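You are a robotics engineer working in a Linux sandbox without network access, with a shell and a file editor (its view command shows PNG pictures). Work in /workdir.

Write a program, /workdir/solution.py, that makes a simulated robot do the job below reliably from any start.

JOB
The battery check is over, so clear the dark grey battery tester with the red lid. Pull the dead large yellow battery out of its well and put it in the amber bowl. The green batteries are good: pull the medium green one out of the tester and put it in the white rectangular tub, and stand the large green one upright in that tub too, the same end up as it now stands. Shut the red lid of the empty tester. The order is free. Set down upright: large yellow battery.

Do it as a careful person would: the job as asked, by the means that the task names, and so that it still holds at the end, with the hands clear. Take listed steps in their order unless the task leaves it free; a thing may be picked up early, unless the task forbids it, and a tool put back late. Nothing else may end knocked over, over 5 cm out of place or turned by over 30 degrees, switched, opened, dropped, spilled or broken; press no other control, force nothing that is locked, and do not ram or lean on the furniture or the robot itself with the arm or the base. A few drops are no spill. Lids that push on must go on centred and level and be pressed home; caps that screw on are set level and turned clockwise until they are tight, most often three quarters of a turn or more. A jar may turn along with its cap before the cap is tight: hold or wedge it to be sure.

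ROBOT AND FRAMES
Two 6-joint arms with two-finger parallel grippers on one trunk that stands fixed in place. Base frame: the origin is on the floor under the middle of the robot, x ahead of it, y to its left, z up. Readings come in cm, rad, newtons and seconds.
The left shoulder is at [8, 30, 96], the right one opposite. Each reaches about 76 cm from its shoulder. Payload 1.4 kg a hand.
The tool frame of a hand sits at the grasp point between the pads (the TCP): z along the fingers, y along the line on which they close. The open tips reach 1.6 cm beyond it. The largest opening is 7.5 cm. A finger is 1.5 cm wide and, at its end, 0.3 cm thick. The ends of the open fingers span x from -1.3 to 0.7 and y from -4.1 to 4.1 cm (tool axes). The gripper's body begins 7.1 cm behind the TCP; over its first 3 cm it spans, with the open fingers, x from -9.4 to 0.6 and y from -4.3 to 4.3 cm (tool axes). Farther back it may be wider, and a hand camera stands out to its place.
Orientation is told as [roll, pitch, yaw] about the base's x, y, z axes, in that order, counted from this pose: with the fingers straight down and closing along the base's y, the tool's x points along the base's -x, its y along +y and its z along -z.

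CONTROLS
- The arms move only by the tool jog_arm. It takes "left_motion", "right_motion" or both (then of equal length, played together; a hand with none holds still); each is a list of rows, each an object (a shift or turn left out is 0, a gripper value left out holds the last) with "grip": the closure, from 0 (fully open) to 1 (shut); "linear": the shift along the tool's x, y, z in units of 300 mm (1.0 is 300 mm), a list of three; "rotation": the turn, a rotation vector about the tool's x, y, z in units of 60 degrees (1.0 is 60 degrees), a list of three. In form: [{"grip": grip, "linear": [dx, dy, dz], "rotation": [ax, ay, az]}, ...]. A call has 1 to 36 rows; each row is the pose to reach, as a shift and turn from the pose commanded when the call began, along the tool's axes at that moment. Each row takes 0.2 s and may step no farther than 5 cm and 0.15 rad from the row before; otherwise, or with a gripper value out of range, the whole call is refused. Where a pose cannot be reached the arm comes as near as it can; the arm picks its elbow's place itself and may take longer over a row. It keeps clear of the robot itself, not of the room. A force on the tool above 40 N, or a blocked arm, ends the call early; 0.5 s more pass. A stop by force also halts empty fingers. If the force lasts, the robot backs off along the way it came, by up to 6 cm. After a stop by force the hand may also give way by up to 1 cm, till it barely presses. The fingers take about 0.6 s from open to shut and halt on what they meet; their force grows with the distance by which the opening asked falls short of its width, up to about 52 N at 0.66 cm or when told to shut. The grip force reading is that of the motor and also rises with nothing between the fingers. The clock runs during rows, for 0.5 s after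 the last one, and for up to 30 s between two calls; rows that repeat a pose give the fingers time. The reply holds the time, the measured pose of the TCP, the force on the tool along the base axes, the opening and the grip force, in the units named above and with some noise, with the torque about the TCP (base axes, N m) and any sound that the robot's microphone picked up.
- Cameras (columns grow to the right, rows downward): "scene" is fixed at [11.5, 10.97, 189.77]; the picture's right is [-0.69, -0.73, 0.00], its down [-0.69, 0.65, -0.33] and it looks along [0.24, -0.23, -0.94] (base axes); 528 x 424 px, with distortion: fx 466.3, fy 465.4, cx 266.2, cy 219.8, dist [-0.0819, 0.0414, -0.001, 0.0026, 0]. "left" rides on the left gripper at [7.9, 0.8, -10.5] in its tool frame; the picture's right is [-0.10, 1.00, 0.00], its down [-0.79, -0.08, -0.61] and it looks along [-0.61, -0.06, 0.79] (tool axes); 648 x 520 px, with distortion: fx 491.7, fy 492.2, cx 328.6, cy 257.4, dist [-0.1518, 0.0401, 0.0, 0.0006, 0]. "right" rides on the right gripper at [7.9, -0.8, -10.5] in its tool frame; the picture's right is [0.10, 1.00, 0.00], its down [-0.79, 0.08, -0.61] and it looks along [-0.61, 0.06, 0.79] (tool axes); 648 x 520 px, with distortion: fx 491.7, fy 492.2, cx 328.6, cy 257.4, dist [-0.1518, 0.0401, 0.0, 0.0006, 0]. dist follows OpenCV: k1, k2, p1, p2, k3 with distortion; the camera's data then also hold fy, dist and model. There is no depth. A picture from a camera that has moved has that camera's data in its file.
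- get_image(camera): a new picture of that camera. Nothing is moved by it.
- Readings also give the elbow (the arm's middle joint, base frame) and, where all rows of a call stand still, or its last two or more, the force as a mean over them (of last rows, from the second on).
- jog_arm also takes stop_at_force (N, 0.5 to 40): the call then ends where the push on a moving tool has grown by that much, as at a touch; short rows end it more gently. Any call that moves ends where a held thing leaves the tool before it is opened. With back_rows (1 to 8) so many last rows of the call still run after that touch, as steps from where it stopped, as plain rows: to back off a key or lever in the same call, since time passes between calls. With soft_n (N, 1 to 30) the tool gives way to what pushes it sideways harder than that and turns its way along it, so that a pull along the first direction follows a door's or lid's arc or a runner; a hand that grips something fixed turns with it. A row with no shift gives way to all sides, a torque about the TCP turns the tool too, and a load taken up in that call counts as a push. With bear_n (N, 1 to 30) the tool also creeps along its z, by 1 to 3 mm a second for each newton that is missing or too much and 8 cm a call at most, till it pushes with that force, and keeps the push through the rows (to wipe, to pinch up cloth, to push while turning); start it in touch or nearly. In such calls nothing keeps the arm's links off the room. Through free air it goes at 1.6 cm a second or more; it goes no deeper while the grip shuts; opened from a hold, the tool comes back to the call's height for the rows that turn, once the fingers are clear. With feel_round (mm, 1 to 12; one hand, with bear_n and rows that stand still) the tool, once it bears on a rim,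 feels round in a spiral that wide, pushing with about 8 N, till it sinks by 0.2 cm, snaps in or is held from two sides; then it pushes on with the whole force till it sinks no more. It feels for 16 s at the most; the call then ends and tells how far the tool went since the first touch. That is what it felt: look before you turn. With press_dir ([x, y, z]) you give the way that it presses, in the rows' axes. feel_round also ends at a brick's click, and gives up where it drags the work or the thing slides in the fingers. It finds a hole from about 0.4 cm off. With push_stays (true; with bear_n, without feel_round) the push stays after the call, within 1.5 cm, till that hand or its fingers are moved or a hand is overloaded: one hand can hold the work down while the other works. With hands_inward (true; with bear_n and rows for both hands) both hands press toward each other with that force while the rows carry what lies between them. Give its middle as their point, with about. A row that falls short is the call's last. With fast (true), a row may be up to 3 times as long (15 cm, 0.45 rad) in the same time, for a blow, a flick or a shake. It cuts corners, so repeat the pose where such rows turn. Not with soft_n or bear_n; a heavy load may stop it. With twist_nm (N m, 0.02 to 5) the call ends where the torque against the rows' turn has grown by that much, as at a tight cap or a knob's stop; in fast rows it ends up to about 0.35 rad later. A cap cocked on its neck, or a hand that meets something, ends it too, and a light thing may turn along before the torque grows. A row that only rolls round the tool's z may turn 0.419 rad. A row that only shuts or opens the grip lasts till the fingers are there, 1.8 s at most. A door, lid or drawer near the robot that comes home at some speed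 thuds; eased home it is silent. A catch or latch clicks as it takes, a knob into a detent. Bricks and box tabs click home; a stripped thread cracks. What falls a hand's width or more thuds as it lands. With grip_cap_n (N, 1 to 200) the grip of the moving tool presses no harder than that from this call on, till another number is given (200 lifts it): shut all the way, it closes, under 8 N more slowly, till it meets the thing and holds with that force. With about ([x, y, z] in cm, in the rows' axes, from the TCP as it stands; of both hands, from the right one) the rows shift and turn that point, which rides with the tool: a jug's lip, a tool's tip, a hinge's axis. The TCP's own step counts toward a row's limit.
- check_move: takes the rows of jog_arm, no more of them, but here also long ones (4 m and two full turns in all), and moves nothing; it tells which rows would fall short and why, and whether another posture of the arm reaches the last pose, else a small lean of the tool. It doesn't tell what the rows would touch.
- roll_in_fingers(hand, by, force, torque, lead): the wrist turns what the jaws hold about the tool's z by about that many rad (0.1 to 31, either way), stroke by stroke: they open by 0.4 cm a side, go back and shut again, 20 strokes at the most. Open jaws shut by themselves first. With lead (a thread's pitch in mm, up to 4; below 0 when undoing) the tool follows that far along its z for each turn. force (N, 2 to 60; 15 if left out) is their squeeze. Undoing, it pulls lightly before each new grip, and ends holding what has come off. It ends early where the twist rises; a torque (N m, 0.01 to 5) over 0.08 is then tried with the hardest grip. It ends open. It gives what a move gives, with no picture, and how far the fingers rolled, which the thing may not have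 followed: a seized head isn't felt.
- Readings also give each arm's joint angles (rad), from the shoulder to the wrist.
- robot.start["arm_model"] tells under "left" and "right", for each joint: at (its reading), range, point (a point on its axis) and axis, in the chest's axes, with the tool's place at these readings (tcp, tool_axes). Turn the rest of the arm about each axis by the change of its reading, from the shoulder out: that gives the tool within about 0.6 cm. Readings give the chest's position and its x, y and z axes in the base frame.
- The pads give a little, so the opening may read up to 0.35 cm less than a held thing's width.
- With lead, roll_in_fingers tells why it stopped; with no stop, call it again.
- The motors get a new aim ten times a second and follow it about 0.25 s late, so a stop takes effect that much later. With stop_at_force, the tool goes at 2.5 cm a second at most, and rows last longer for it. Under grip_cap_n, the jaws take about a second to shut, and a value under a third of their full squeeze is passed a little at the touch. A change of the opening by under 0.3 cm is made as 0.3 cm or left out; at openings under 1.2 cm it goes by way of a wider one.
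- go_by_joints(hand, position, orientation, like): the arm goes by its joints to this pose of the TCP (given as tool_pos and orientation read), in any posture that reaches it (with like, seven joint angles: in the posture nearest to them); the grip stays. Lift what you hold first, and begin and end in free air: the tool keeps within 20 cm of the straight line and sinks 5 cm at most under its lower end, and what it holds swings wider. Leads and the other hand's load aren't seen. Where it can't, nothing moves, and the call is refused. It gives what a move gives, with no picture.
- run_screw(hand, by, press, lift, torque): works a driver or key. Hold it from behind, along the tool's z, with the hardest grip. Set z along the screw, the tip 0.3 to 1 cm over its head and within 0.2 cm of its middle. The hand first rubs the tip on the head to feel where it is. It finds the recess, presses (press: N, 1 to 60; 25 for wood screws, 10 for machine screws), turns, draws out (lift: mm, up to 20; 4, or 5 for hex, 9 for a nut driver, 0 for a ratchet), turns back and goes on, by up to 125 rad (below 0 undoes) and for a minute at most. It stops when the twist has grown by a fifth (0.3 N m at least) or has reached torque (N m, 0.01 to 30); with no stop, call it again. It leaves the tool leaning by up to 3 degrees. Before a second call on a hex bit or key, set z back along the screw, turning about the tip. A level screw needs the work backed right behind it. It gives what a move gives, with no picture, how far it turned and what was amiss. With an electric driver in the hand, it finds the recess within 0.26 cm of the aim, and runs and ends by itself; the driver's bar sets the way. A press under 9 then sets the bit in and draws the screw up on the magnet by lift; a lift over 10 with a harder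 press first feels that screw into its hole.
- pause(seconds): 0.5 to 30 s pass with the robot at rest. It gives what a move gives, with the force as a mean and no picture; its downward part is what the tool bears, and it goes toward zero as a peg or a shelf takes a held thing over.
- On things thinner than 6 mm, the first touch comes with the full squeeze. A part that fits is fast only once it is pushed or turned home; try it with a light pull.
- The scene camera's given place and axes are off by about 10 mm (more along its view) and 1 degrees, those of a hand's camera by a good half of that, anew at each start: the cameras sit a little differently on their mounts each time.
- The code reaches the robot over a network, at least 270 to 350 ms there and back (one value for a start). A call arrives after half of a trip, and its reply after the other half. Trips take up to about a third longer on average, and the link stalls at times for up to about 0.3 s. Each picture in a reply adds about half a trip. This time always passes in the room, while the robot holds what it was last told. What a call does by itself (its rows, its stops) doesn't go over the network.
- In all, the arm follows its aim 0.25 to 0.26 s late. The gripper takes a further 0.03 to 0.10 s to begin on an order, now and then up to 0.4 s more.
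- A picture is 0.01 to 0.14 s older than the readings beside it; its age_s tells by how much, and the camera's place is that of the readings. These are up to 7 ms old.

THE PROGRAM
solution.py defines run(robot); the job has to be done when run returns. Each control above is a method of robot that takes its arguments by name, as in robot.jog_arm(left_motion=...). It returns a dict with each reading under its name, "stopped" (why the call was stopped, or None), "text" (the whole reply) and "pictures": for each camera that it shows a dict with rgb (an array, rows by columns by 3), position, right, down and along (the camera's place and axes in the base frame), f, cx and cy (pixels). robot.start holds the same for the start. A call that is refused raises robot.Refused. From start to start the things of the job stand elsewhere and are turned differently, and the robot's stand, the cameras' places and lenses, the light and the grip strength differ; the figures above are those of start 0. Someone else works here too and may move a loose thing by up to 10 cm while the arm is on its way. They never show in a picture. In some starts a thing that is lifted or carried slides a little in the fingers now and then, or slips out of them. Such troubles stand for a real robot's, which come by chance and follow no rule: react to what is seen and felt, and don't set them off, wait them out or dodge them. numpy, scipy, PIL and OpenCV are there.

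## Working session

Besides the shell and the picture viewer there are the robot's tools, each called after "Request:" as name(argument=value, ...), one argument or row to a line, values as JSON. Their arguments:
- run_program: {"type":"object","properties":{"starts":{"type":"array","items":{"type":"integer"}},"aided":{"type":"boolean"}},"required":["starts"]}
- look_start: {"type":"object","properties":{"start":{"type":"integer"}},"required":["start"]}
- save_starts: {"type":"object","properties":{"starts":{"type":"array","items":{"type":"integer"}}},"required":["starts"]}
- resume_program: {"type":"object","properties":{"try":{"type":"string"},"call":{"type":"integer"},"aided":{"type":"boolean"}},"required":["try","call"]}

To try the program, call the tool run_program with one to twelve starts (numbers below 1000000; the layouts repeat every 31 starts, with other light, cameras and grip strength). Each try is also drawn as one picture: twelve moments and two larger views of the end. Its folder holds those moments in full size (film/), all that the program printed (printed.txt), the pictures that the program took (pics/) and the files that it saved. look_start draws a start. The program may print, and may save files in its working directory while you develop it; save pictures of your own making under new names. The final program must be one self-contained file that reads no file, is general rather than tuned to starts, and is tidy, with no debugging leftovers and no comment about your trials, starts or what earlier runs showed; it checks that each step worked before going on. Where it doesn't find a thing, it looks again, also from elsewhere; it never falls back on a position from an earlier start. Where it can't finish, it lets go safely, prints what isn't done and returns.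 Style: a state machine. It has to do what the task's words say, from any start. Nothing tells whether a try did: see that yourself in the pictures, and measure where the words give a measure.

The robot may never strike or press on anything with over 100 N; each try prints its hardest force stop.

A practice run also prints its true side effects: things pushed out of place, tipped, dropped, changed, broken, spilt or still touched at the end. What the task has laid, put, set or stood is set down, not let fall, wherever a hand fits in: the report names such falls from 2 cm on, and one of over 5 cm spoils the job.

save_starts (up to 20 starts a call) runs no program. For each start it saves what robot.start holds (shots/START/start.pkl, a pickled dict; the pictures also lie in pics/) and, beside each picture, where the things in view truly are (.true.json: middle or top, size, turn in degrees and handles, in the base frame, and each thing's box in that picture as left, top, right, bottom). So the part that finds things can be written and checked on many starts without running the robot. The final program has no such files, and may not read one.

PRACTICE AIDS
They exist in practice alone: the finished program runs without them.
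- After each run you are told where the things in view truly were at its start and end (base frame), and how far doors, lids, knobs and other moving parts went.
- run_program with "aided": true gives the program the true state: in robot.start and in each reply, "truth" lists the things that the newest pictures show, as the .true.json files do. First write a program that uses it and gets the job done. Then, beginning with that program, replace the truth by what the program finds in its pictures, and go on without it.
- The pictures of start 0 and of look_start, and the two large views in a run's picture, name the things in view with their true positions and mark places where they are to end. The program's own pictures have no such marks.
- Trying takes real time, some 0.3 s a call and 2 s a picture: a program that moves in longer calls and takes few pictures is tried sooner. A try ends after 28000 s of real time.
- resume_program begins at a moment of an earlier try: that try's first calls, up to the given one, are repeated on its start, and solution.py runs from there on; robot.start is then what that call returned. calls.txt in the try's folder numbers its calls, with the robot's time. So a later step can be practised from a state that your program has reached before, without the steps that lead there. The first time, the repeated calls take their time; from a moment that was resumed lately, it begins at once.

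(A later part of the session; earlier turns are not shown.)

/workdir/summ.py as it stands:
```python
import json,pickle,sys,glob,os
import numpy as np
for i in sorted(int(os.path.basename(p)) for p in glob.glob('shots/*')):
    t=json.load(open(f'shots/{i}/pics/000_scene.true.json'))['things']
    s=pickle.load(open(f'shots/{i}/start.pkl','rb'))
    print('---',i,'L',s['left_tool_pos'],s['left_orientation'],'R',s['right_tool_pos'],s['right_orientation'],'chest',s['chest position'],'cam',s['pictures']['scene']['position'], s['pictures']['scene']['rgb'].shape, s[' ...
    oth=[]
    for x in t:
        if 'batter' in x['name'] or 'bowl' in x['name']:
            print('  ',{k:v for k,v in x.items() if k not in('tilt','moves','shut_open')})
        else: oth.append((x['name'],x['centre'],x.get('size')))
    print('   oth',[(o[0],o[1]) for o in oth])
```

```bash
cd /workdir; cat > mont.py <<'E'
import sys
from PIL import Image, ImageDraw
out=sys.argv[1]; cols=int(sys.argv[2]); scale=float(sys.argv[3]); fs=sys.argv[4:]
ims=[Image.open(f).convert('RGB') for f in fs]
ims=[i.resize((int(i.width*scale),int(i.height*scale)),Image.LANCZOS) for i in ims]
w=max(i.width for i in ims);h=max(i.height for i in ims)
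rows=(len(ims)+cols-1)//cols
M=Image.new('RGB',(w*cols,h*rows))
for k,i in enumerate(ims):
    ImageDraw.Draw(i).text((3,3),fs[k][-34:],fill=(255,255,0))
    M.paste(i,((k%cols)*w,(k//cols)*h))
M.save(out)
E
mkdir -p v; python3 mont.py v/m0.png 3 1 shots/{0,1,2,3,4,5,6,7,8}/pics/000_scene.png;  python3 mont.py v/m1.png 3 1 shots/{9,10,11,12,13,14,15,16,17}/pics/000_scene.png
```

```text
(no output)
```

View /workdir/v/m0.png

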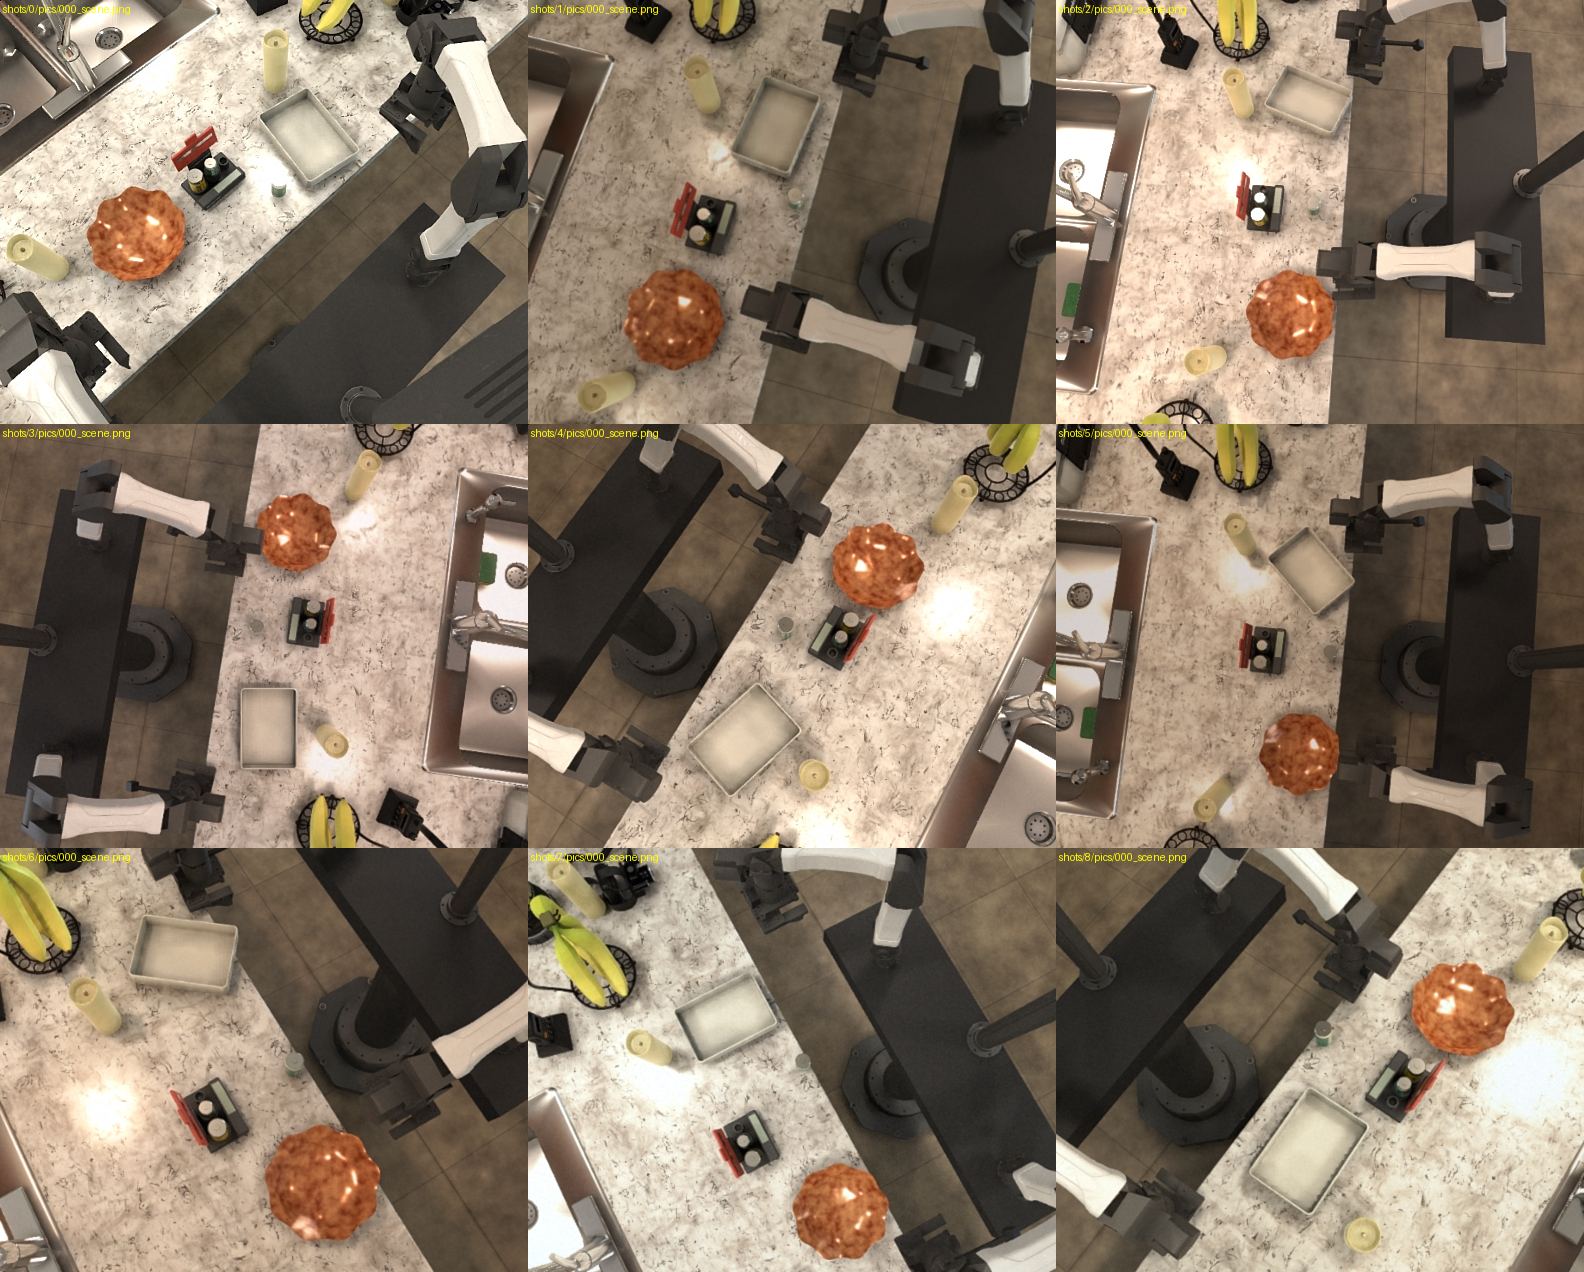

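View /workdir/v/m1.png

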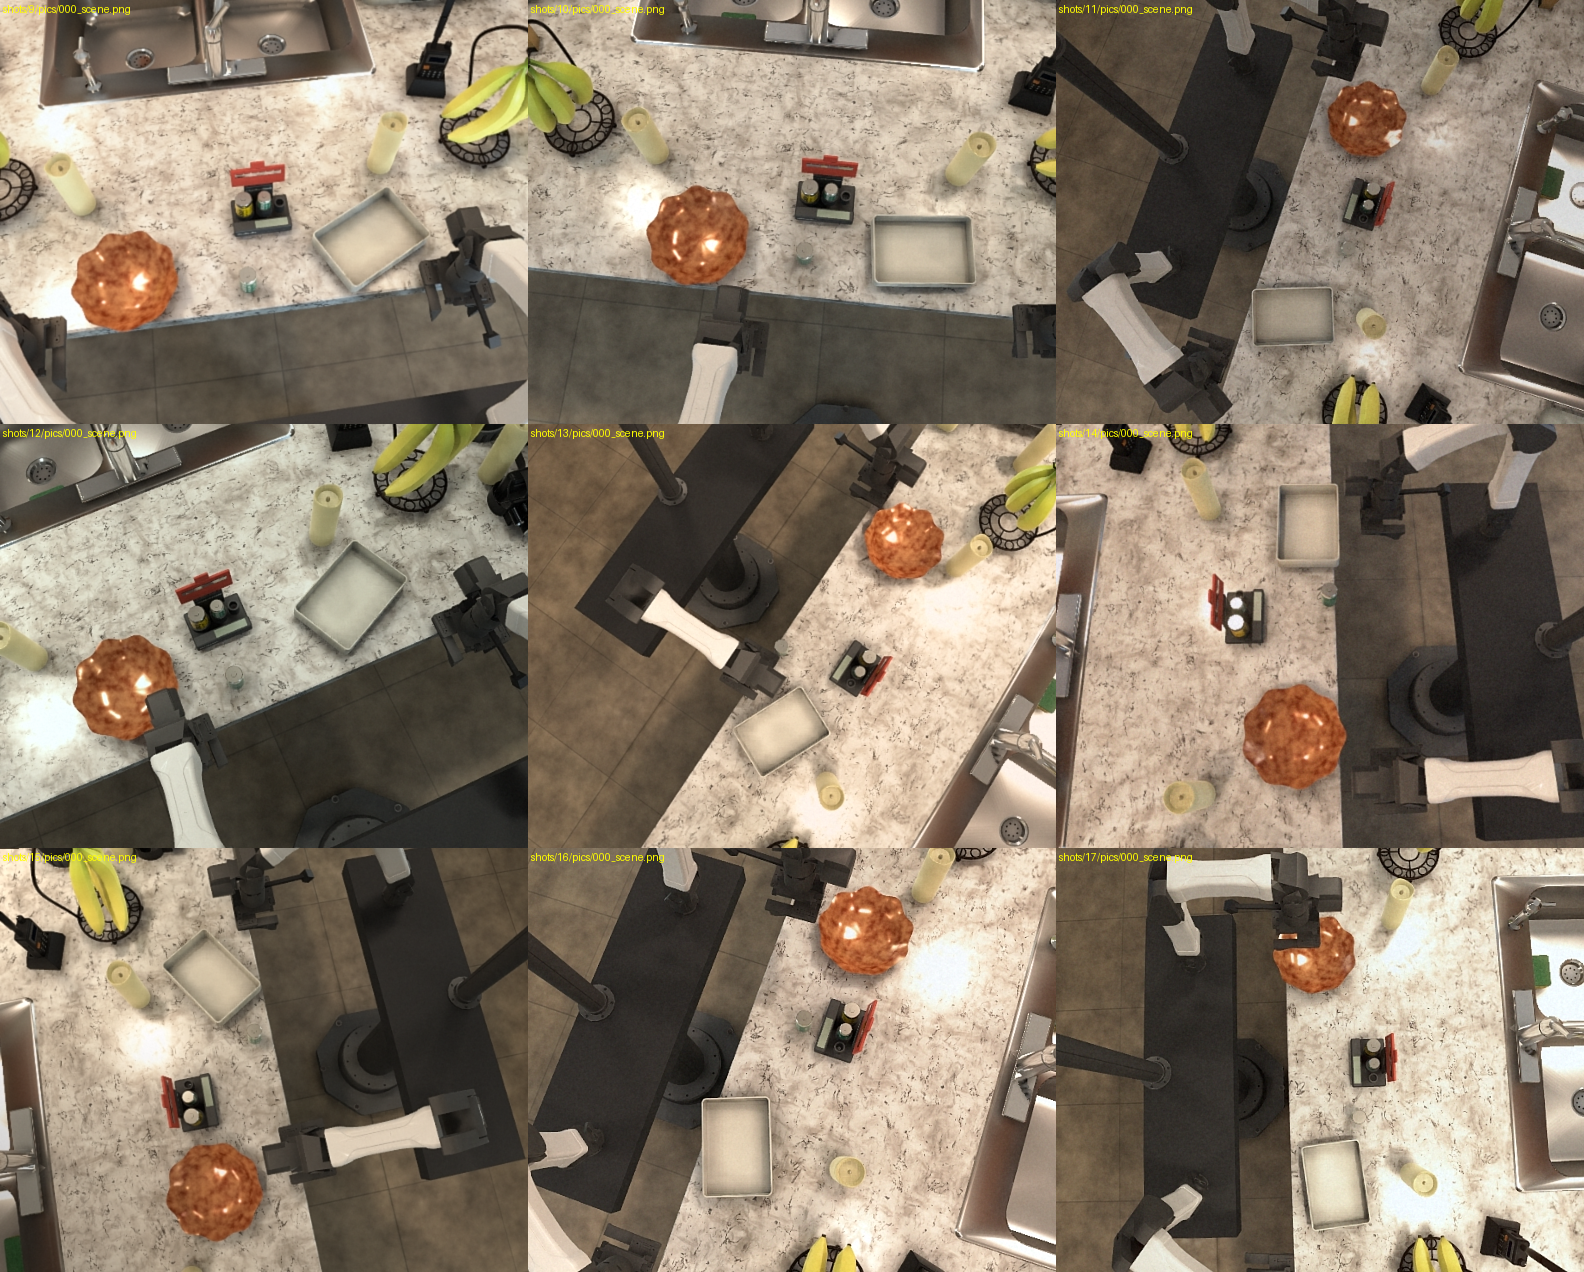

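```bash
cd /workdir; cat > zoom.py <<'E'
import json,sys
from PIL import Image
ims=[]
for i in [0,9,10,12,1,4,6,8,13,14,16,7]:
    t=json.load(open(f'shots/{i}/pics/000_scene.true.json'))['things']
    b=[x for x in t if x['name']=='medium battery'][0]['box']
    cx,cy=(b[0]+b[2])//2,(b[1]+b[3])//2
    im=Image.open(f'shots/{i}/pics/000_scene.png').crop((cx-50,cy-50,cx+50,cy+50)).resize((400,400),Image.BICUBIC)
    ims.append(im)
M=Image.new('RGB',(1600,1200))
for k,i in enumerate(ims): M.paste(i,((k%4)*400,(k//4)*400))
M.save('v/z.png')
E
python3 zoom.py; python3 summ.py | sed "s/'//g" | tail -32 | cut -c1-200
```

```text
   {name: battery tub, centre: [38.6, -20.2, 93.4], size: [20.0, 14.0, 4.0], yaw: 111.0, foot_top_z: [91.4, 95.4], box: [173, 248, 245, 350]}
   {name: large battery, centre: [43.2, 9.0, 94.4], size: [3.3, 3.2, 6.1], yaw: -85.0, foot_top_z: [91.4, 97.5], box: [268, 162, 284, 184]}
   {name: battery tester lid, centre: [55.4, 10.0, 101.3], handles: [[56.1, 10.0, 104.6]], axis: [0.0, 1.0, 0.0], pivot: [55.0, 10.0, 99.1], now: 100.0, box: [324, 152, 350, 207]}
   {name: battery tester, centre: [51.2, 10.0, 95.0], size: [12.0, 8.4, 7.2], yaw: -90.0, foot_top_z: [91.4, 98.6], box: [286, 150, 338, 215]}
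   oth [(led candle, [59.1, 47.4, 99.4]), (headlamp band, [54.0, -65.7, 93.1]), (bunch of bananas, [62.8, -42.6, 107.7]), (banana stand, [65.2, -40.8, 106.5])]
--- 17 L [30.65, 30.06, 103.32] [-0.003, -0.007, 0.002] R [23.64, -45.9, 103.36] [0.014, 0.0, -0.005] chest [0.0, 0.0, 96.0] cam [ 40.1  -12.23 201.51] (424, 528, 3) (520, 648, 3)
   {name: large battery, centre: [52.0, 3.4, 95.6], size: [3.3, 3.2, 6.1], yaw: -90.0, foot_top_z: [92.6, 98.7], box: [308, 190, 325, 208]}
   {name: amber bowl, centre: [38.9, 27.3, 93.6], size: [20.0, 19.0, 4.5], yaw: -99.0, foot_top_z: [91.4, 95.9], box: [217, 69, 299, 145]}
   {name: medium battery, centre: [52.0, -0.8, 96.2], size: [2.6, 2.5, 5.0], yaw: -90.0, foot_top_z: [93.7, 98.7], box: [311, 209, 324, 222]}
   {name: battery tub, centre: [42.0, -29.1, 93.4], size: [20.0, 14.0, 4.0], yaw: 96.0, foot_top_z: [91.4, 95.4], box: [245, 290, 315, 382]}
   {name: large battery, centre: [48.0, -13.2, 94.4], size: [3.3, 3.2, 6.1], yaw: -109.0, foot_top_z: [91.4, 97.5], box: [294, 262, 311, 276]}
   {name: battery tester lid, centre: [55.4, 0.0, 101.3], handles: [[56.1, 0.0, 104.6]], axis: [0.0, 1.0, 0.0], pivot: [55.0, 0.0, 99.1], now: 100.0, box: [329, 185, 341, 235]}
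   {name: battery tester, centre: [51.2, 0.0, 95.0], size: [12.0, 8.4, 7.2], yaw: -90.0, foot_top_z: [91.4, 98.6], box: [294, 190, 331, 240]}
   oth [(led candle, [59.1, 37.4, 99.4]), (headlamp head, [46.0, -68.9, 95.0]), (bunch of bananas, [62.8, -52.6, 107.7]), (bunch of bananas, [62.6, 56.3, 108.7]), (led candle, [60.6, -27.7, 99.3]), (b
--- 18 L [30.57, 30.06, 88.41] [0.006, -0.002, -0.005] R [29.57, -37.69, 88.44] [0.002, -0.014, 0.009] chest [-0.0, 0.01, 96.0] cam [ 14.79  -3.54 190.7 ] (424, 528, 3) (520, 648, 3)
   {name: large battery, centre: [57.0, 8.4, 95.6], size: [3.3, 3.2, 6.1], yaw: -90.0, foot_top_z: [92.6, 98.7], box: [197, 178, 217, 203]}
   {name: amber bowl, centre: [57.1, 23.2, 93.6], size: [20.0, 19.0, 4.5], yaw: -3.0, foot_top_z: [91.4, 95.9], box: [80, 142, 184, 238]}
   {name: medium battery, centre: [57.0, 4.2, 96.2], size: [2.6, 2.5, 5.0], yaw: -90.0, foot_top_z: [93.7, 98.7], box: [222, 180, 236, 199]}
   {name: battery tub, centre: [42.8, -17.9, 93.4], size: [20.0, 14.0, 4.0], yaw: -86.0, foot_top_z: [91.4, 95.4], box: [290, 227, 404, 308]}
   {name: large battery, centre: [45.4, 2.7, 94.4], size: [3.3, 3.2, 6.1], yaw: -80.0, foot_top_z: [91.4, 97.5], box: [226, 238, 245, 265]}
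   {name: battery tester lid, centre: [60.4, 5.0, 101.3], handles: [[61.1, 5.0, 104.6]], axis: [0.0, 1.0, 0.0], pivot: [60.0, 5.0, 99.1], now: 100.0, box: [194, 149, 253, 172]}
   {name: battery tester, centre: [56.2, 5.0, 95.0], size: [12.0, 8.4, 7.2], yaw: -90.0, foot_top_z: [91.4, 98.6], box: [194, 172, 257, 224]}
   oth [(led candle, [64.1, 42.4, 99.4]), (led candle, [65.6, -22.7, 99.3]), (bunch of bananas, [67.8, -47.6, 107.7]), (banana stand, [70.2, -45.8, 106.5])]
--- 19 L [39.4, 29.82, 89.11] [-0.005, 0.01, -0.007] R [39.73, -30.04, 88.46] [0.005, -0.001, 0.002] chest [-0.01, -0.0, 96.02] cam [ 43.4   -9.12 194.92] (424, 528, 3) (520, 648, 3)
   {name: large battery, centre: [67.0, 18.4, 95.6], size: [3.3, 3.2, 6.1], yaw: -90.0, foot_top_z: [92.6, 98.7], box: [246, 141, 264, 165]}
   {name: amber bowl, centre: [65.1, 34.1, 93.6], size: [20.0, 19.0, 4.5], yaw: 91.0, foot_top_z: [91.4, 95.9], box: [143, 64, 243, 157]}
   {name: medium battery, centre: [67.0, 14.2, 96.2], size: [2.6, 2.5, 5.0], yaw: -90.0, foot_top_z: [93.7, 98.7], box: [264, 157, 277, 175]}
   {name: battery tub, centre: [57.4, -16.7, 93.4], size: [20.0, 14.0, 4.0], yaw: 96.0, foot_top_z: [91.4, 95.4], box: [290, 253, 418, 375]}
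   {name: large battery, centre: [54.1, 6.6, 94.4], size: [3.3, 3.2, 6.1], yaw: -28.0, foot_top_z: [91.4, 97.5], box: [243, 230, 262, 253]}
   {name: battery tester lid, centre: [70.4, 15.0, 101.3], handles: [[71.1, 15.0, 104.6]], axis: [0.0, 1.0, 0.0], pivot: [70.0, 15.0, 99.1], now: 100.0, box: [258, 119, 303, 168]}
   {name: battery tester, centre: [66.2, 15.0, 95.0], size: [12.0, 8.4, 7.2], yaw: -90.0, foot_top_z: [91.4, 98.6], box: [230, 141, 300, 208]}
   oth [(headlamp head, [61.0, -53.9, 95.0]), (headlamp switch, [61.7, -54.0, 98.2]), (headlamp, [65.4, -54.4, 95.8]), (led candle, [75.6, -12.7, 99.3]), (headlamp band, [69.0, -60.7, 93.1]), (led can
```

View /workdir/v/z.png

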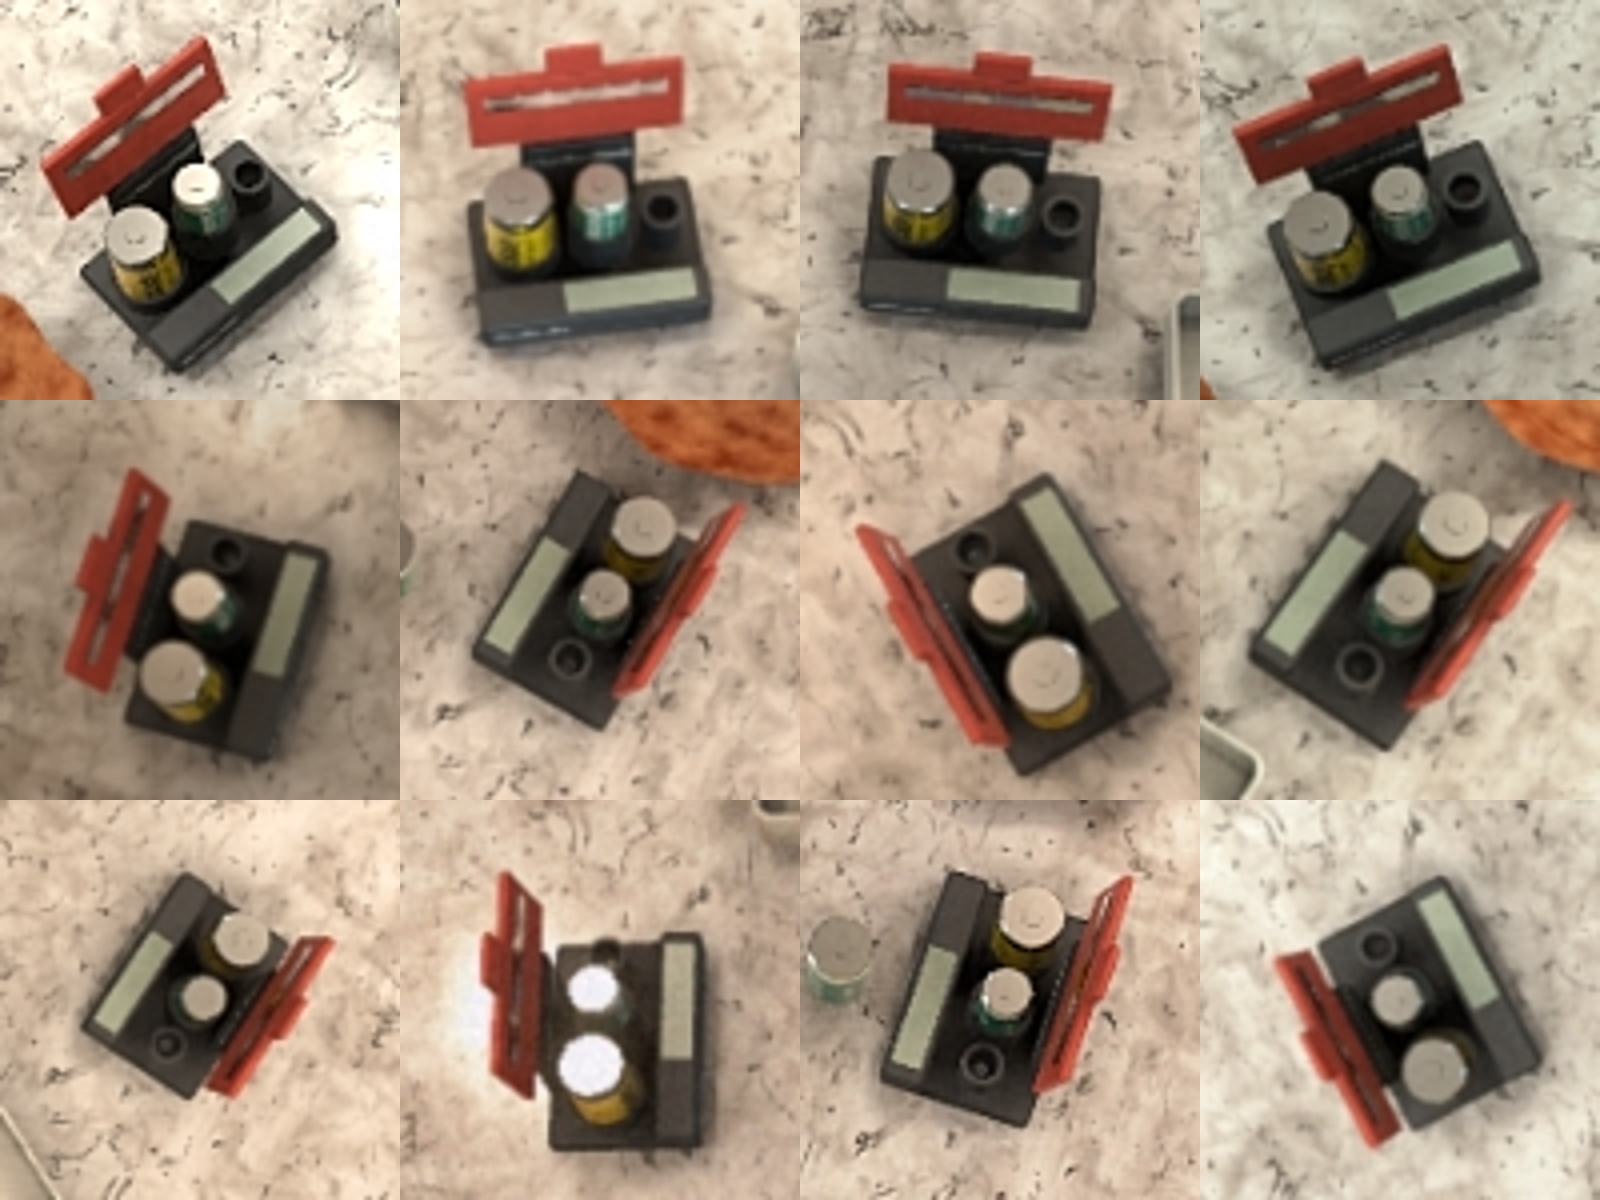

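```bash
cd /workdir; mkdir -p dev; cat > dev/kin.py <<'E'
import numpy as np, pickle
from scipy.spatial.transform import Rotation as Rot
R0=np.diag([-1.,1.,-1.])
def rot(v): return Rot.from_rotvec(v).as_matrix()
def rpy2R(o): return Rot.from_euler('xyz',o).as_matrix()@R0
def toolR(yaw,tilt): return rpy2R([0,-tilt,yaw])
class Kin:
    def __init__(s,m,chest):
        idx=[i for i in range(7) if np.linalg.norm(m['axis'][i])>0.5]
        s.idx=idx
        s.at=np.array(m['at'])[idx]; s.rng=np.array(m['range'])[idx]
        s.pt=np.array(m['point'])[idx]+chest; s.ax=np.array(m['axis'])[idx]; s.ax/=np.linalg.norm(s.ax,axis=1)[:,None]
        s.p0=np.array(m['tcp'])+chest; s.R0=Rot.from_matrix(np.array(m['tool_axes']).T).as_matrix()
    def fk(s,q):
        R=np.eye(3);t=np.zeros(3);P=[];A=[]
        for i in range(6):
            P.append(R@s.pt[i]+t);A.append(R@s.ax[i])
            Q=rot(s.ax[i]*(q[i]-s.at[i])); t=t+R@(s.pt[i]-Q@s.pt[i]); R=R@Q
        return R@s.p0+t,R@s.R0,np.array(P),np.array(A)
    def ik(s,p,R,q=None):
        if q is None:
            q=s.at.copy(); d=p-s.pt[0]; a0=s.p0-s.pt[0]
            q[0]+= (np.arctan2(d[1],d[0])-np.arctan2(s.pt[3][1]-s.pt[0][1],s.pt[3][0]-s.pt[0][0]))*s.ax[0][2]
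            q[1]=0.6;q[2]=1.3;q[3]=0.4;q[4]=1.57;q[5]=0
        for it in range(60):
            pp,RR,P,A=s.fk(q)
            e=np.r_[p-pp,20*Rot.from_matrix(R@RR.T).as_rotvec()]
            if np.linalg.norm(e)<0.02: return q,True
            J=np.vstack([np.cross(A,pp-P).T,20*A.T])
            dq=np.linalg.solve(J.T@J+0.5*np.eye(6),J.T@e)
            dq*=min(1,0.4/np.abs(dq).max())
            q=np.clip(q+dq,s.rng[:,0],s.rng[:,1]); q[2]=max(q[2],0.3)
        return q,False
def load(i):
    s=pickle.load(open(f'/workdir/shots/{i}/start.pkl','rb'))
    return s,{h:Kin(s['arm_model'][h],np.array(s['chest position'])) for h in('left','right')}
E
cat > dev/reach.py <<'E'
from kin import *
s,K=load(0)
for h in K:
    q=np.array(s[h+'_joint angles'])[K[h].idx]; p,R,_,_=K[h].fk(q); print(p,s[h+'_tool_pos'],np.degrees(np.linalg.norm(Rot.from_matrix(R@rpy2R(s[h+'_orientation']).T).as_rotvec())))
for h,p in [('left',(67,18.4)),('left',(67,14.2)),('left',(67,4.2)),('right',(67,-1.6)),('left',(52,-6.6)),('right',(52,-10.8)),('left',(57,8.4)),('right',(57,4.2))]:
    print(h,p)
    for yaw in range(-180,180,15):
        ok=[t for t in range(-80,85,5) if all(K[h].ik(np.r_[p,z],toolR(np.radians(yaw),np.radians(t)))[1] for z in(97.3,101))]
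        if ok: print('   yaw',yaw,ok)
E
cd dev; time python3 reach.py
```

```text
[ 30.66127304  30.15414061 103.24800494] [30.65, 30.13, 103.26] 0.061306021778789854
[ 23.95795641 -46.56986956 103.42506522] [23.95, -46.56, 103.44] 0.06426471746427534
left (67, 18.4)
   yaw -60 [65, 70, 75, 80]
   yaw -45 [55, 60, 65, 70, 75, 80]
   yaw -30 [50, 55, 60, 65, 70, 75, 80]
   yaw -15 [50, 55, 60, 65, 70, 75, 80]
   yaw 0 [50, 55, 60, 65, 70, 75, 80]
   yaw 15 [55, 60, 65, 70, 75, 80]
   yaw 30 [60, 65, 70, 75, 80]
   yaw 45 [75, 80]
left (67, 14.2)
   yaw -75 [80]
   yaw -60 [65, 70, 75, 80]
   yaw -45 [55, 60, 65, 70, 75, 80]
   yaw -30 [55, 60, 65, 70, 75, 80]
   yaw -15 [50, 55, 60, 65, 70, 75, 80]
   yaw 0 [55, 60, 65, 70, 75, 80]
   yaw 15 [55, 60, 65, 70, 75, 80]
   yaw 30 [65, 70, 75, 80]
   yaw 45 [80]
left (67, 4.2)
   yaw -75 [80]
   yaw -60 [70, 75, 80]
   yaw -45 [60, 65, 70, 75, 80]
   yaw -30 [60, 65, 70, 75, 80]
   yaw -15 [60, 65, 70, 75, 80]
   yaw 0 [60, 65, 70, 75, 80]
   yaw 15 [70, 75, 80]
   yaw 30 [80]
right (67, -1.6)
   yaw -15 [75, 80]
   yaw 0 [65, 70, 75, 80]
   yaw 15 [60, 65, 70, 75, 80]
   yaw 30 [60, 65, 70, 75, 80]
   yaw 45 [65, 70, 75, 80]
   yaw 60 [70, 75, 80]
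left (52, -6.6)
   yaw -150 [-80]
   yaw -105 [80]
   yaw -90 [60, 65, 70, 75, 80]
   yaw -75 [50, 55, 60, 65, 70, 75, 80]
   yaw -60 [45, 50, 55, 60, 65, 70, 75, 80]
   yaw -45 [45, 50, 55, 60, 65, 70, 75, 80]
   yaw -30 [45, 50, 55, 60, 65, 70, 75, 80]
   yaw -15 [45, 50, 55, 60, 65, 70, 75, 80]
   yaw 0 [50, 55, 60, 65, 70, 75, 80]
   yaw 15 [60, 65, 70, 75, 80]
   yaw 75 [-75]
right (52, -10.8)
   yaw -90 [-80, -75, -70, -65, -60, -55, -50, -45, -40, -35, -30]
   yaw -45 [50, 55, 60, 65, 70, 75, 80]
   yaw -30 [35, 40, 45, 50, 55, 60, 65, 70, 75, 80]
   yaw -15 [30, 35, 40, 45, 50, 55, 60, 65, 70, 75, 80]
   yaw 0 [25, 30, 35, 40, 45, 50, 55, 60, 65, 70, 75, 80]
   yaw 15 [25, 30, 35, 40, 45, 50, 55, 60, 65, 70, 75, 80]
   yaw 30 [25, 30, 35, 40, 45, 50, 55, 60, 65, 70, 75, 80]
   yaw 45 [25, 30, 35, 40, 45, 50, 55, 60, 65, 70, 75, 80]
   yaw 60 [30, 35, 40, 45, 50, 55, 60, 65, 70, 75, 80]
   yaw 75 [35, 40, 45, 50, 55, 60, 65, 70, 75, 80]
   yaw 90 [50, 55, 60, 65, 70, 75, 80]
   yaw 135 [-80, -75, -70, -65, -60, -55, -50, -45, -40, -35, -30]
   yaw 150 [-40, -35, -30]
left (57, 8.4)
   yaw -135 [-80, -75, -70, -65, -60]
   yaw -90 [70, 75, 80]
   yaw -75 [50, 55, 60, 65, 70, 75, 80]
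   yaw -60 [40, 45, 50, 55, 60, 65, 70, 75, 80]
   yaw -45 [40, 45, 50, 55, 60, 65, 70, 75, 80]
   yaw -30 [35, 40, 45, 50, 55, 60, 65, 70, 75, 80]
   yaw -15 [35, 40, 45, 50, 55, 60, 65, 70, 75, 80]
   yaw 0 [40, 45, 50, 55, 60, 65, 70, 75, 80]
   yaw 15 [40, 45, 50, 55, 60, 65, 70, 75, 80]
   yaw 30 [50, 55, 60, 65, 70, 75, 80]
   yaw 45 [75, 80]
   yaw 90 [-80, -75, -70, -65, -60, -55]
right (57, 4.2)
   yaw -30 [80]
   yaw -15 [65, 70, 75, 80]
   yaw 0 [55, 60, 65, 70, 75, 80]
   yaw 15 [50, 55, 60, 65, 70, 75, 80]
   yaw 30 [50, 55, 60, 65, 70, 75, 80]
   yaw 45 [50, 55, 60, 65, 70, 75, 80]
   yaw 60 [50, 55, 60, 65, 70, 75, 80]
   yaw 75 [60, 65, 70, 75, 80]
   yaw 90 [70, 75, 80]
real	0m55.115s
user	0m55.143s
sys	0m0.044s
```

```bash
cd /workdir; cat > dev/base.py <<'E'
import numpy as np, pickle, time, os, sys
from scipy.spatial.transform import Rotation as Rot
R0=np.diag([-1.,1.,-1.])
D=np.radians
def rot(v): return Rot.from_rotvec(v).as_matrix()
def rv(R): return Rot.from_matrix(R).as_rotvec()
def rpy2R(o): return Rot.from_euler('xyz',o).as_matrix()@R0
def R2rpy(R): return Rot.from_matrix(R@R0).as_euler('xyz')
def toolR(yaw,tilt): return rpy2R([0,-D(tilt),D(yaw)])
LOG=[]
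class Hand:
    def __init__(s,robot,name):
        s.r=robot;s.n=name;s.last=robot.start
        s.p,s.R=s.meas(); s.g=None
    def meas(s): return np.array(s.last[s.n+'_tool_pos'],float),rpy2R(s.last[s.n+'_orientation'])
    def note(s,tag):
        p,R=s.meas(); L=s.last;n=s.n
        print(f"{tag:10s} t={L['clock']:.1f} cmd={np.round(s.p,2)} err={np.round(p-s.p,2)} rerr={np.round(np.degrees(rv(R@s.R.T)),1)} F={L[n+'_ft_force']} M={L[n+'_moment']} w={L[n+'_width']} gf={L[n+'_finger_force']} stop={L['stopped']} pics={list(L.get('pictures',{}))}")
    def move(s,p,R=None,grip=None,step=2.5,astep=0.12,tag='move',**kw):
        p=np.array(p,float); R=s.R if R is None else R
        d=s.R.T@(p-s.p); w=rv(s.R.T@R)
        n=int(max(1,np.ceil(np.linalg.norm(d)/step),np.ceil(np.linalg.norm(w)/astep)))
        if n>36:
            s.move((p+s.p)/2,s.R@rot(w/2),grip,step,astep,tag,**kw); return s.move(p,R,grip,step,astep,tag,**kw)
        rows=[dict(linear=list(d*k/n/30),rotation=list(w*k/n/D(60))) for k in range(1,n+1)]
        if grip is not None:
            for r in rows: r['grip']=grip
        s.last=s.r.jog_arm(**{s.n+'_motion':rows},**kw); s.p,s.R=p,R
        s.note(tag); return s.last
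    def pic(s,cam=None,tag=''):
        r=s.r.get_image(camera=cam or s.n)
        LOG.append(dict(tag=tag,cam=cam or s.n,reply=r,last={k:v for k,v in s.last.items() if k!='pictures'}))
        return r
def dump():
    pickle.dump(LOG,open('log.pkl','wb'))
def thing(robot,name,i=0):
    return [t for t in robot.start['truth'] if t['name']==name][i]
E
cat > dev/e1.py <<'E'
def run(robot):
    print(os.getcwd(), os.listdir('.'), os.path.exists('/workdir/dev/base.py'))
    print(robot.start['truth'])
    L=Hand(robot,'left')
    piv=np.array(thing(robot,'battery tester lid')['pivot'])
    r=L.move(L.p+[0,0,24])
    print(r['text']); print({k:v for k,v in r.items() if k not in('text','pictures')})
    Y=piv+[-3,3.4,-1.6]
    L.move(Y+[-20,4,14],toolR(-10,20)); r=L.pic(); print(r['text']); print(r.keys())
    L.move(Y+[-12,2,12],toolR(-10,25)); L.pic()
    L.move(Y+[-8,2,9],toolR(-10,45)); L.pic()
    L.move(Y+[-6,1,6],toolR(-10,50)); L.pic(); L.pic('scene')
    L.move(Y+[-6,-3,6],toolR(20,50)); L.pic()
    L.move(Y+[-4,5,6],toolR(-50,50)); L.pic()
    L.move(Y+[-2,9,5],toolR(-70,55)); L.pic(); L.pic('scene')
    Rh=Hand(robot,'right')
    Rh.move(Rh.p+[0,0,24])
    L.move(Y+[-12,4,10],toolR(-10,50)); 
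    Rh.move([50,-10,108],toolR(55,55)); Rh.pic()
    dump()
E
cat dev/base.py dev/e1.py > solution.py
```

```text
(no output)
```

Request:
run_program(
  starts=[1],
  aided=true,
)

```text
start 1: the program ran to its end; ended at 27 s after 21 calls; force stops 0; side effects: amber bowl1 was pushed out of place; picture: runs/002_start1/film.png
truly, at the start (base frame, cm): large battery middle [67.0, 18.4, 95.6], turned -90.0 degrees; amber bowl middle [66.9, 36.1, 93.6], turned -91.0 degrees; medium battery middle [67.0, 14.2, 96.2], turned -90.0 degrees; battery tub middle [58.6, -10.3, 93.4], turned 84.0 degrees; large battery middle [49.9, 5.0, 94.4], turned -103.0 degrees; battery tester lid middle [70.4, 15.0, 101.3], turned to 100.0 degrees (shut 0.0, open 100.0); battery tester middle [66.2, 15.0, 95.0], turned -90.0 degrees; led candle middle [75.6, -12.7, 99.3], turned 60.0 degrees; led candle middle [74.1, 52.4, 99.4], turned 10.0 degrees; bunch of bananas middle [77.8, -37.6, 107.7], turned -90.0 degrees; banana stand middle [80.2, -35.8, 106.5], turned -90.0 degrees
truly, at the end (base frame, cm): large battery middle [70.5, 18.9, 95.6], turned -95.0 degrees; amber bowl middle [68.5, 41.2, 93.6], turned -79.0 degrees; medium battery middle [70.1, 14.7, 96.2], turned -95.0 degrees; battery tub middle [58.8, -10.2, 93.4], turned 84.0 degrees; large battery middle [49.9, 5.0, 94.4], turned -103.0 degrees; battery tester lid middle [73.6, 15.3, 101.3], turned to 100.0 degrees (shut 0.0, open 100.0); battery tester middle [69.4, 15.6, 95.0], turned -95.0 degrees; led candle middle [75.6, -12.7, 99.3], turned 60.0 degrees; led candle middle [74.2, 52.5, 99.4], turned 11.0 degrees; banana stand middle [80.2, -35.8, 106.5], turned -90.0 degrees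; bunch of bananas middle [77.8, -37.6, 107.7], turned -90.0 degrees
truly, parts that move: battery tester lid turns from 0 (shut) to 100 (open) degrees: 100 at the start, 100 to 100 on the way, 100 at the end; headlamp head turns from 0 (shut) to 60 (open) degrees: 0 at the start, 0 to 0 on the way, 0 at the end
ves': 'turns', 'axis': [0.0, 1.0, 0.0], 'pivot': [70.0, 15.0, 99.1], 'now': 100.0, 'shut_open': [0.0, 100.0]}, {'name': 'battery tester', 'centre': [66.2, 15.0, 95.0], 'size': [12.0, 8.4, 7.2], 'yaw': -90.0, 'tilt': 0, 'foot_top_z': [91.4, 98.6]}, {'name': 'led candle', 'centre': [74.1, 52.4, 99.4], 'size': [5.4, 5.4, 16.1], 'yaw': 10.0, 'tilt': 0, 'foot_top_z': [91.4, 107.5]}, {'name': 'led candle', 'centre': [75.6, -12.7, 99.3], 'size': [5.4, 5.4, 15.8], 'yaw': 60.0, 'tilt': 0, 'foot_top_z': [91.4, 107.2]}, {'name': 'bunch of bananas', 'centre': [77.8, -37.6, 107.7], 'size': [23.9, 9.2, 22.8], 'yaw': -90.0, 'tilt': 0, 'foot_top_z': [96.3, 119.1]}, {'name': 'banana stand', 'centre': [80.2, -35.8, 106.5], 'size': [17.0, 18.3, 30.2], 'yaw': -90.0, 'tilt': 0, 'foot_top_z': [91.4, 121.6]}]}
move       t=3.7 cmd=[ 47.   22.4 111.5] err=[ -0.03   0.21 -11.91] rerr=[-0.3  0.5  0.2] F=[8.3, -0.7, 3.6] M=[0.02, 0.08, -0.02] w=7.49 gf=0.0 stop=None pics=[]
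taken
dict_keys(['stopped', 'text', 'taken', 'truth', 'pictures'])
move       t=5.8 cmd=[ 55.   20.4 109.5] err=[  0.05   0.31 -11.43] rerr=[-0.1 -0.4 -0. ] F=[3.5, -0.5, 1.1] M=[0.01, 0.01, -0.04] w=7.49 gf=0.1 stop=None pics=[]
move       t=7.7 cmd=[ 59.   20.4 106.5] err=[  0.09  -0.16 -12.27] rerr=[-0.3  0.6  0.1] F=[4.1, -1.9, 0.3] M=[-0.02, 0.08, 0.05] w=7.49 gf=0.1 stop=None pics=[]
move       t=9.4 cmd=[ 61.   19.4 103.5] err=[  0.11   0.2  -10.7 ] rerr=[-0.4 -0.8  0.1] F=[-0.1, 0.2, 3.8] M=[0.0, 0.1, -0.03] w=7.49 gf=0.1 stop=None pics=[]
move       t=12.2 cmd=[ 61.   15.4 103.5] err=[  0.15   0.03 -11.  ] rerr=[-0.4 -1.  -0.6] F=[-7.6, 3.4, 0.4] M=[-0.08, -0.06, -0.09] w=7.49 gf=0.0 stop=None pics=[]
move       t=15.7 cmd=[ 63.   23.4 103.5] err=[  0.22  -1.   -10.23] rerr=[-1.  -2.5 -1.3] F=[-10.8, -3.1, -0.5] M=[0.11, -0.1, 0.1] w=7.49 gf=0.0 stop=None pics=[]
move       t=17.6 cmd=[ 65.   27.4 102.5] err=[ -0.44  -2.27 -10.15] rerr=[-0.7 -0.8  4.1] F=[5.2, -1.6, 4.1] M=[0.3, 0.0, 0.17] w=7.49 gf=0.1 stop=None pics=[]
move       t=20.5 cmd=[ 39.74 -30.19 112.53] err=[ -0.13  -0.04 -11.59] rerr=[ 0.  -0.1 -0.1] F=[-5.2, 0.2, -3.6] M=[0.01, -0.03, -0.04] w=7.49 gf=0.1 stop=None pics=[]
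move       t=23.1 cmd=[ 55.   22.4 107.5] err=[  0.35  -1.96 -11.95] rerr=[1.  0.4 4.9] F=[1.2, 0.6, 0.0] M=[0.0, -0.07, -0.11] w=7.49 gf=0.0 stop=None pics=[]
move       t=26.5 cmd=[ 50. -10. 108.] err=[  0.15  -0.35 -10.92] rerr=[ 0.  -0.3 -0.8] F=[-2.7, -1.9, 1.1] M=[-0.03, 0.13, -0.11] w=7.49 gf=0.0 stop=None pics=[]
```

```bash
cd /workdir/runs/002_start1; ls . pics film; cat calls.txt | cut -c1-400 | head -30; cut -c1-420 printed.txt | head -40
```

```text
.:
calls.txt
film
film.png
log.pkl
pics
printed.txt
solution.py

film:
00_0s.png
01_6s.png
02_6s.png
03_10s.png
04_10s.png
05_16s.png
06_16s.png
07_18s.png
08_18s.png
09_26s.png
10_26s.png
11_27s.png

pics:
000_left.json
000_left.png
000_right.json
000_right.png
000_scene.json
000_scene.png
003_left.json
003_left.png
006_left.json
006_left.png
008_left.json
008_left.png
010_left.json
010_left.png
011_scene.json
011_scene.png
013_left.json
013_left.png
016_left.json
016_left.png
018_left.json
018_left.png
019_scene.json
019_scene.png
024_right.json
024_right.png
1 1.9 s jog_arm
2 3.7 s jog_arm
3 4.0 s get_image
4 5.8 s jog_arm
5 6.1 s get_image
6 7.7 s jog_arm
7 8.0 s get_image
8 9.4 s jog_arm
9 9.7 s get_image
10 10.2 s get_image
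11 12.2 s jog_arm
12 12.5 s get_image
13 15.7 s jog_arm
14 16.0 s get_image
15 17.6 s jog_arm
16 17.9 s get_image
17 18.4 s get_image
18 20.5 s jog_arm
19 23.1 s jog_arm
20 26.5 s jog_arm
21 26.8 s get_image
/workdir/runs/002_start1 ['.link', 'solution.py', 'printed.txt', 'pics'] True
[{'name': 'large battery', 'centre': [67.0, 18.4, 95.6], 'size': [3.3, 3.2, 6.1], 'yaw': -90.0, 'tilt': 0, 'foot_top_z': [92.6, 98.7]}, {'name': 'amber bowl', 'centre': [66.9, 36.1, 93.6], 'size': [20.0, 19.0, 4.5], 'yaw': -91.0, 'tilt': 0, 'foot_top_z': [91.4, 95.9]}, {'name': 'medium battery', 'centre': [67.0, 14.2, 96.2], 'size': [2.6, 2.5, 5.0], 'yaw': -90.0, 'tilt': 0, 'foot_top_z': [93.7, 98.7]}, {'name': 'batt
move       t=1.9 cmd=[ 39.63  29.94 112.59] err=[ -0.06  -0.04 -11.77] rerr=[0. 0. 0.] F=[-2.5, -0.3, -2.7] M=[0.01, -0.02, 0.01] w=7.49 gf=0.0 stop=None pics=[]
clock: 1.9
left_tool_pos: [39.57, 29.9, 100.82]
left_orientation: [0.007, 0.002, -0.009]
left_ft_force: [-2.5, -0.3, -2.7]
left_moment: [0.01, -0.02, 0.01]
left_width: 7.49
left_finger_force: 0.0
left_joint angles: [0.007, 0.44, 0.0, 1.171, 1.531, 1.578, -0.002]
left_elbow: [19.29, 29.9, 119.9]
left hand out of reach, approached as far as the arm can: row 6 (row 6: joint 4 at its end (1 is at the shoulder); short by 2.2 cm and 0.0 rad)
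right_tool_pos: [39.74, -30.2, 88.53]
right_orientation: [-0.007, -0.003, 0.004]
right_ft_force: [0.3, -0.4, -0.4]
right_moment: [0.02, 0.02, 0.03]
right_width: 7.49
right_finger_force: 0.0
right_joint angles: [-0.002, 0.466, 0.0, 1.628, 1.045, 1.578, -0.005]
right_elbow: [19.8, -30.0, 119.61]
left joints allow a turn about the tool's z of: [2.094, -2.094]
chest position: [-0.02, -0.0, 95.99]
chest axes: [[1.0, 0.0, 0.0], [0.0, 1.0, 0.0], [0.0, 0.0, 1.0]]
{'stopped': None, 'clock': 1.9, 'left_tool_pos': [39.57, 29.9, 100.82], 'left_orientation': [0.007, 0.002, -0.009], 'left_ft_force': [-2.5, -0.3, -2.7], 'left_moment': [0.01, -0.02, 0.01], 'left_width': 7.49, 'left_finger_force': 0.0, 'left_joint angles': [0.007, 0.44, 0.0, 1.171, 1.531, 1.578, -0.002], 'left_elbow': [19.29, 29.9, 119.9], 'left hand out of reach, approached as far as the arm can': 'row 6 (row 6: join
move       t=3.7 cmd=[ 47.   22.4 111.5] err=[ -0.03   0.21 -11.91] rerr=[-0.3  0.5  0.2] F=[8.3, -0.7, 3.6] M=[0.02, 0.08, -0.02] w=7.49 gf=0.0 stop=None pics=[]
taken
dict_keys(['stopped', 'text', 'taken', 'truth', 'pictures'])
move       t=5.8 cmd=[ 55.   20.4 109.5] err=[  0.05   0.31 -11.43] rerr=[-0.1 -0.4 -0. ] F=[3.5, -0.5, 1.1] M=[0.01, 0.01, -0.04] w=7.49 gf=0.1 stop=None pics=[]
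move       t=7.7 cmd=[ 59.   20.4 106.5] err=[  0.09  -0.16 -12.27] rerr=[-0.3  0.6  0.1] F=[4.1, -1.9, 0.3] M=[-0.02, 0.08, 0.05] w=7.49 gf=0.1 stop=None pics=[]
move       t=9.4 cmd=[ 61.   19.4 103.5] err=[  0.11   0.2  -10.7 ] rerr=[-0.4 -0.8  0.1] F=[-0.1, 0.2, 3.8] M=[0.0, 0.1, -0.03] w=7.49 gf=0.1 stop=None pics=[]
move       t=12.2 cmd=[ 61.   15.4 103.5] err=[  0.15   0.03 -11.  ] rerr=[-0.4 -1.  -0.6] F=[-7.6, 3.4, 0.4] M=[-0.08, -0.06, -0.09] w=7.49 gf=0.0 stop=None pics=[]
move       t=15.7 cmd=[ 63.   23.4 103.5] err=[  0.22  -1.   -10.23] rerr=[-1.  -2.5 -1.3] F=[-10.8, -3.1, -0.5] M=[0.11, -0.1, 0.1] w=7.49 gf=0.0 stop=None pics=[]
move       t=17.6 cmd=[ 65.   27.4 102.5] err=[ -0.44  -2.27 -10.15] rerr=[-0.7 -0.8  4.1] F=[5.2, -1.6, 4.1] M=[0.3, 0.0, 0.17] w=7.49 gf=0.1 stop=None pics=[]
move       t=20.5 cmd=[ 39.74 -30.19 112.53] err=[ -0.13  -0.04 -11.59] rerr=[ 0.  -0.1 -0.1] F=[-5.2, 0.2, -3.6] M=[0.01, -0.03, -0.04] w=7.49 gf=0.1 stop=None pics=[]
move       t=23.1 cmd=[ 55.   22.4 107.5] err=[  0.35  -1.96 -11.95] rerr=[1.  0.4 4.9] F=[1.2, 0.6, 0.0] M=[0.0, -0.07, -0.11] w=7.49 gf=0.0 stop=None pics=[]
move       t=26.5 cmd=[ 50. -10. 108.] err=[  0.15  -0.35 -10.92] rerr=[ 0.  -0.3 -0.8] F=[-2.7, -1.9, 1.1] M=[-0.03, 0.13, -0.11] w=7.49 gf=0.0 stop=None pics=[]
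```

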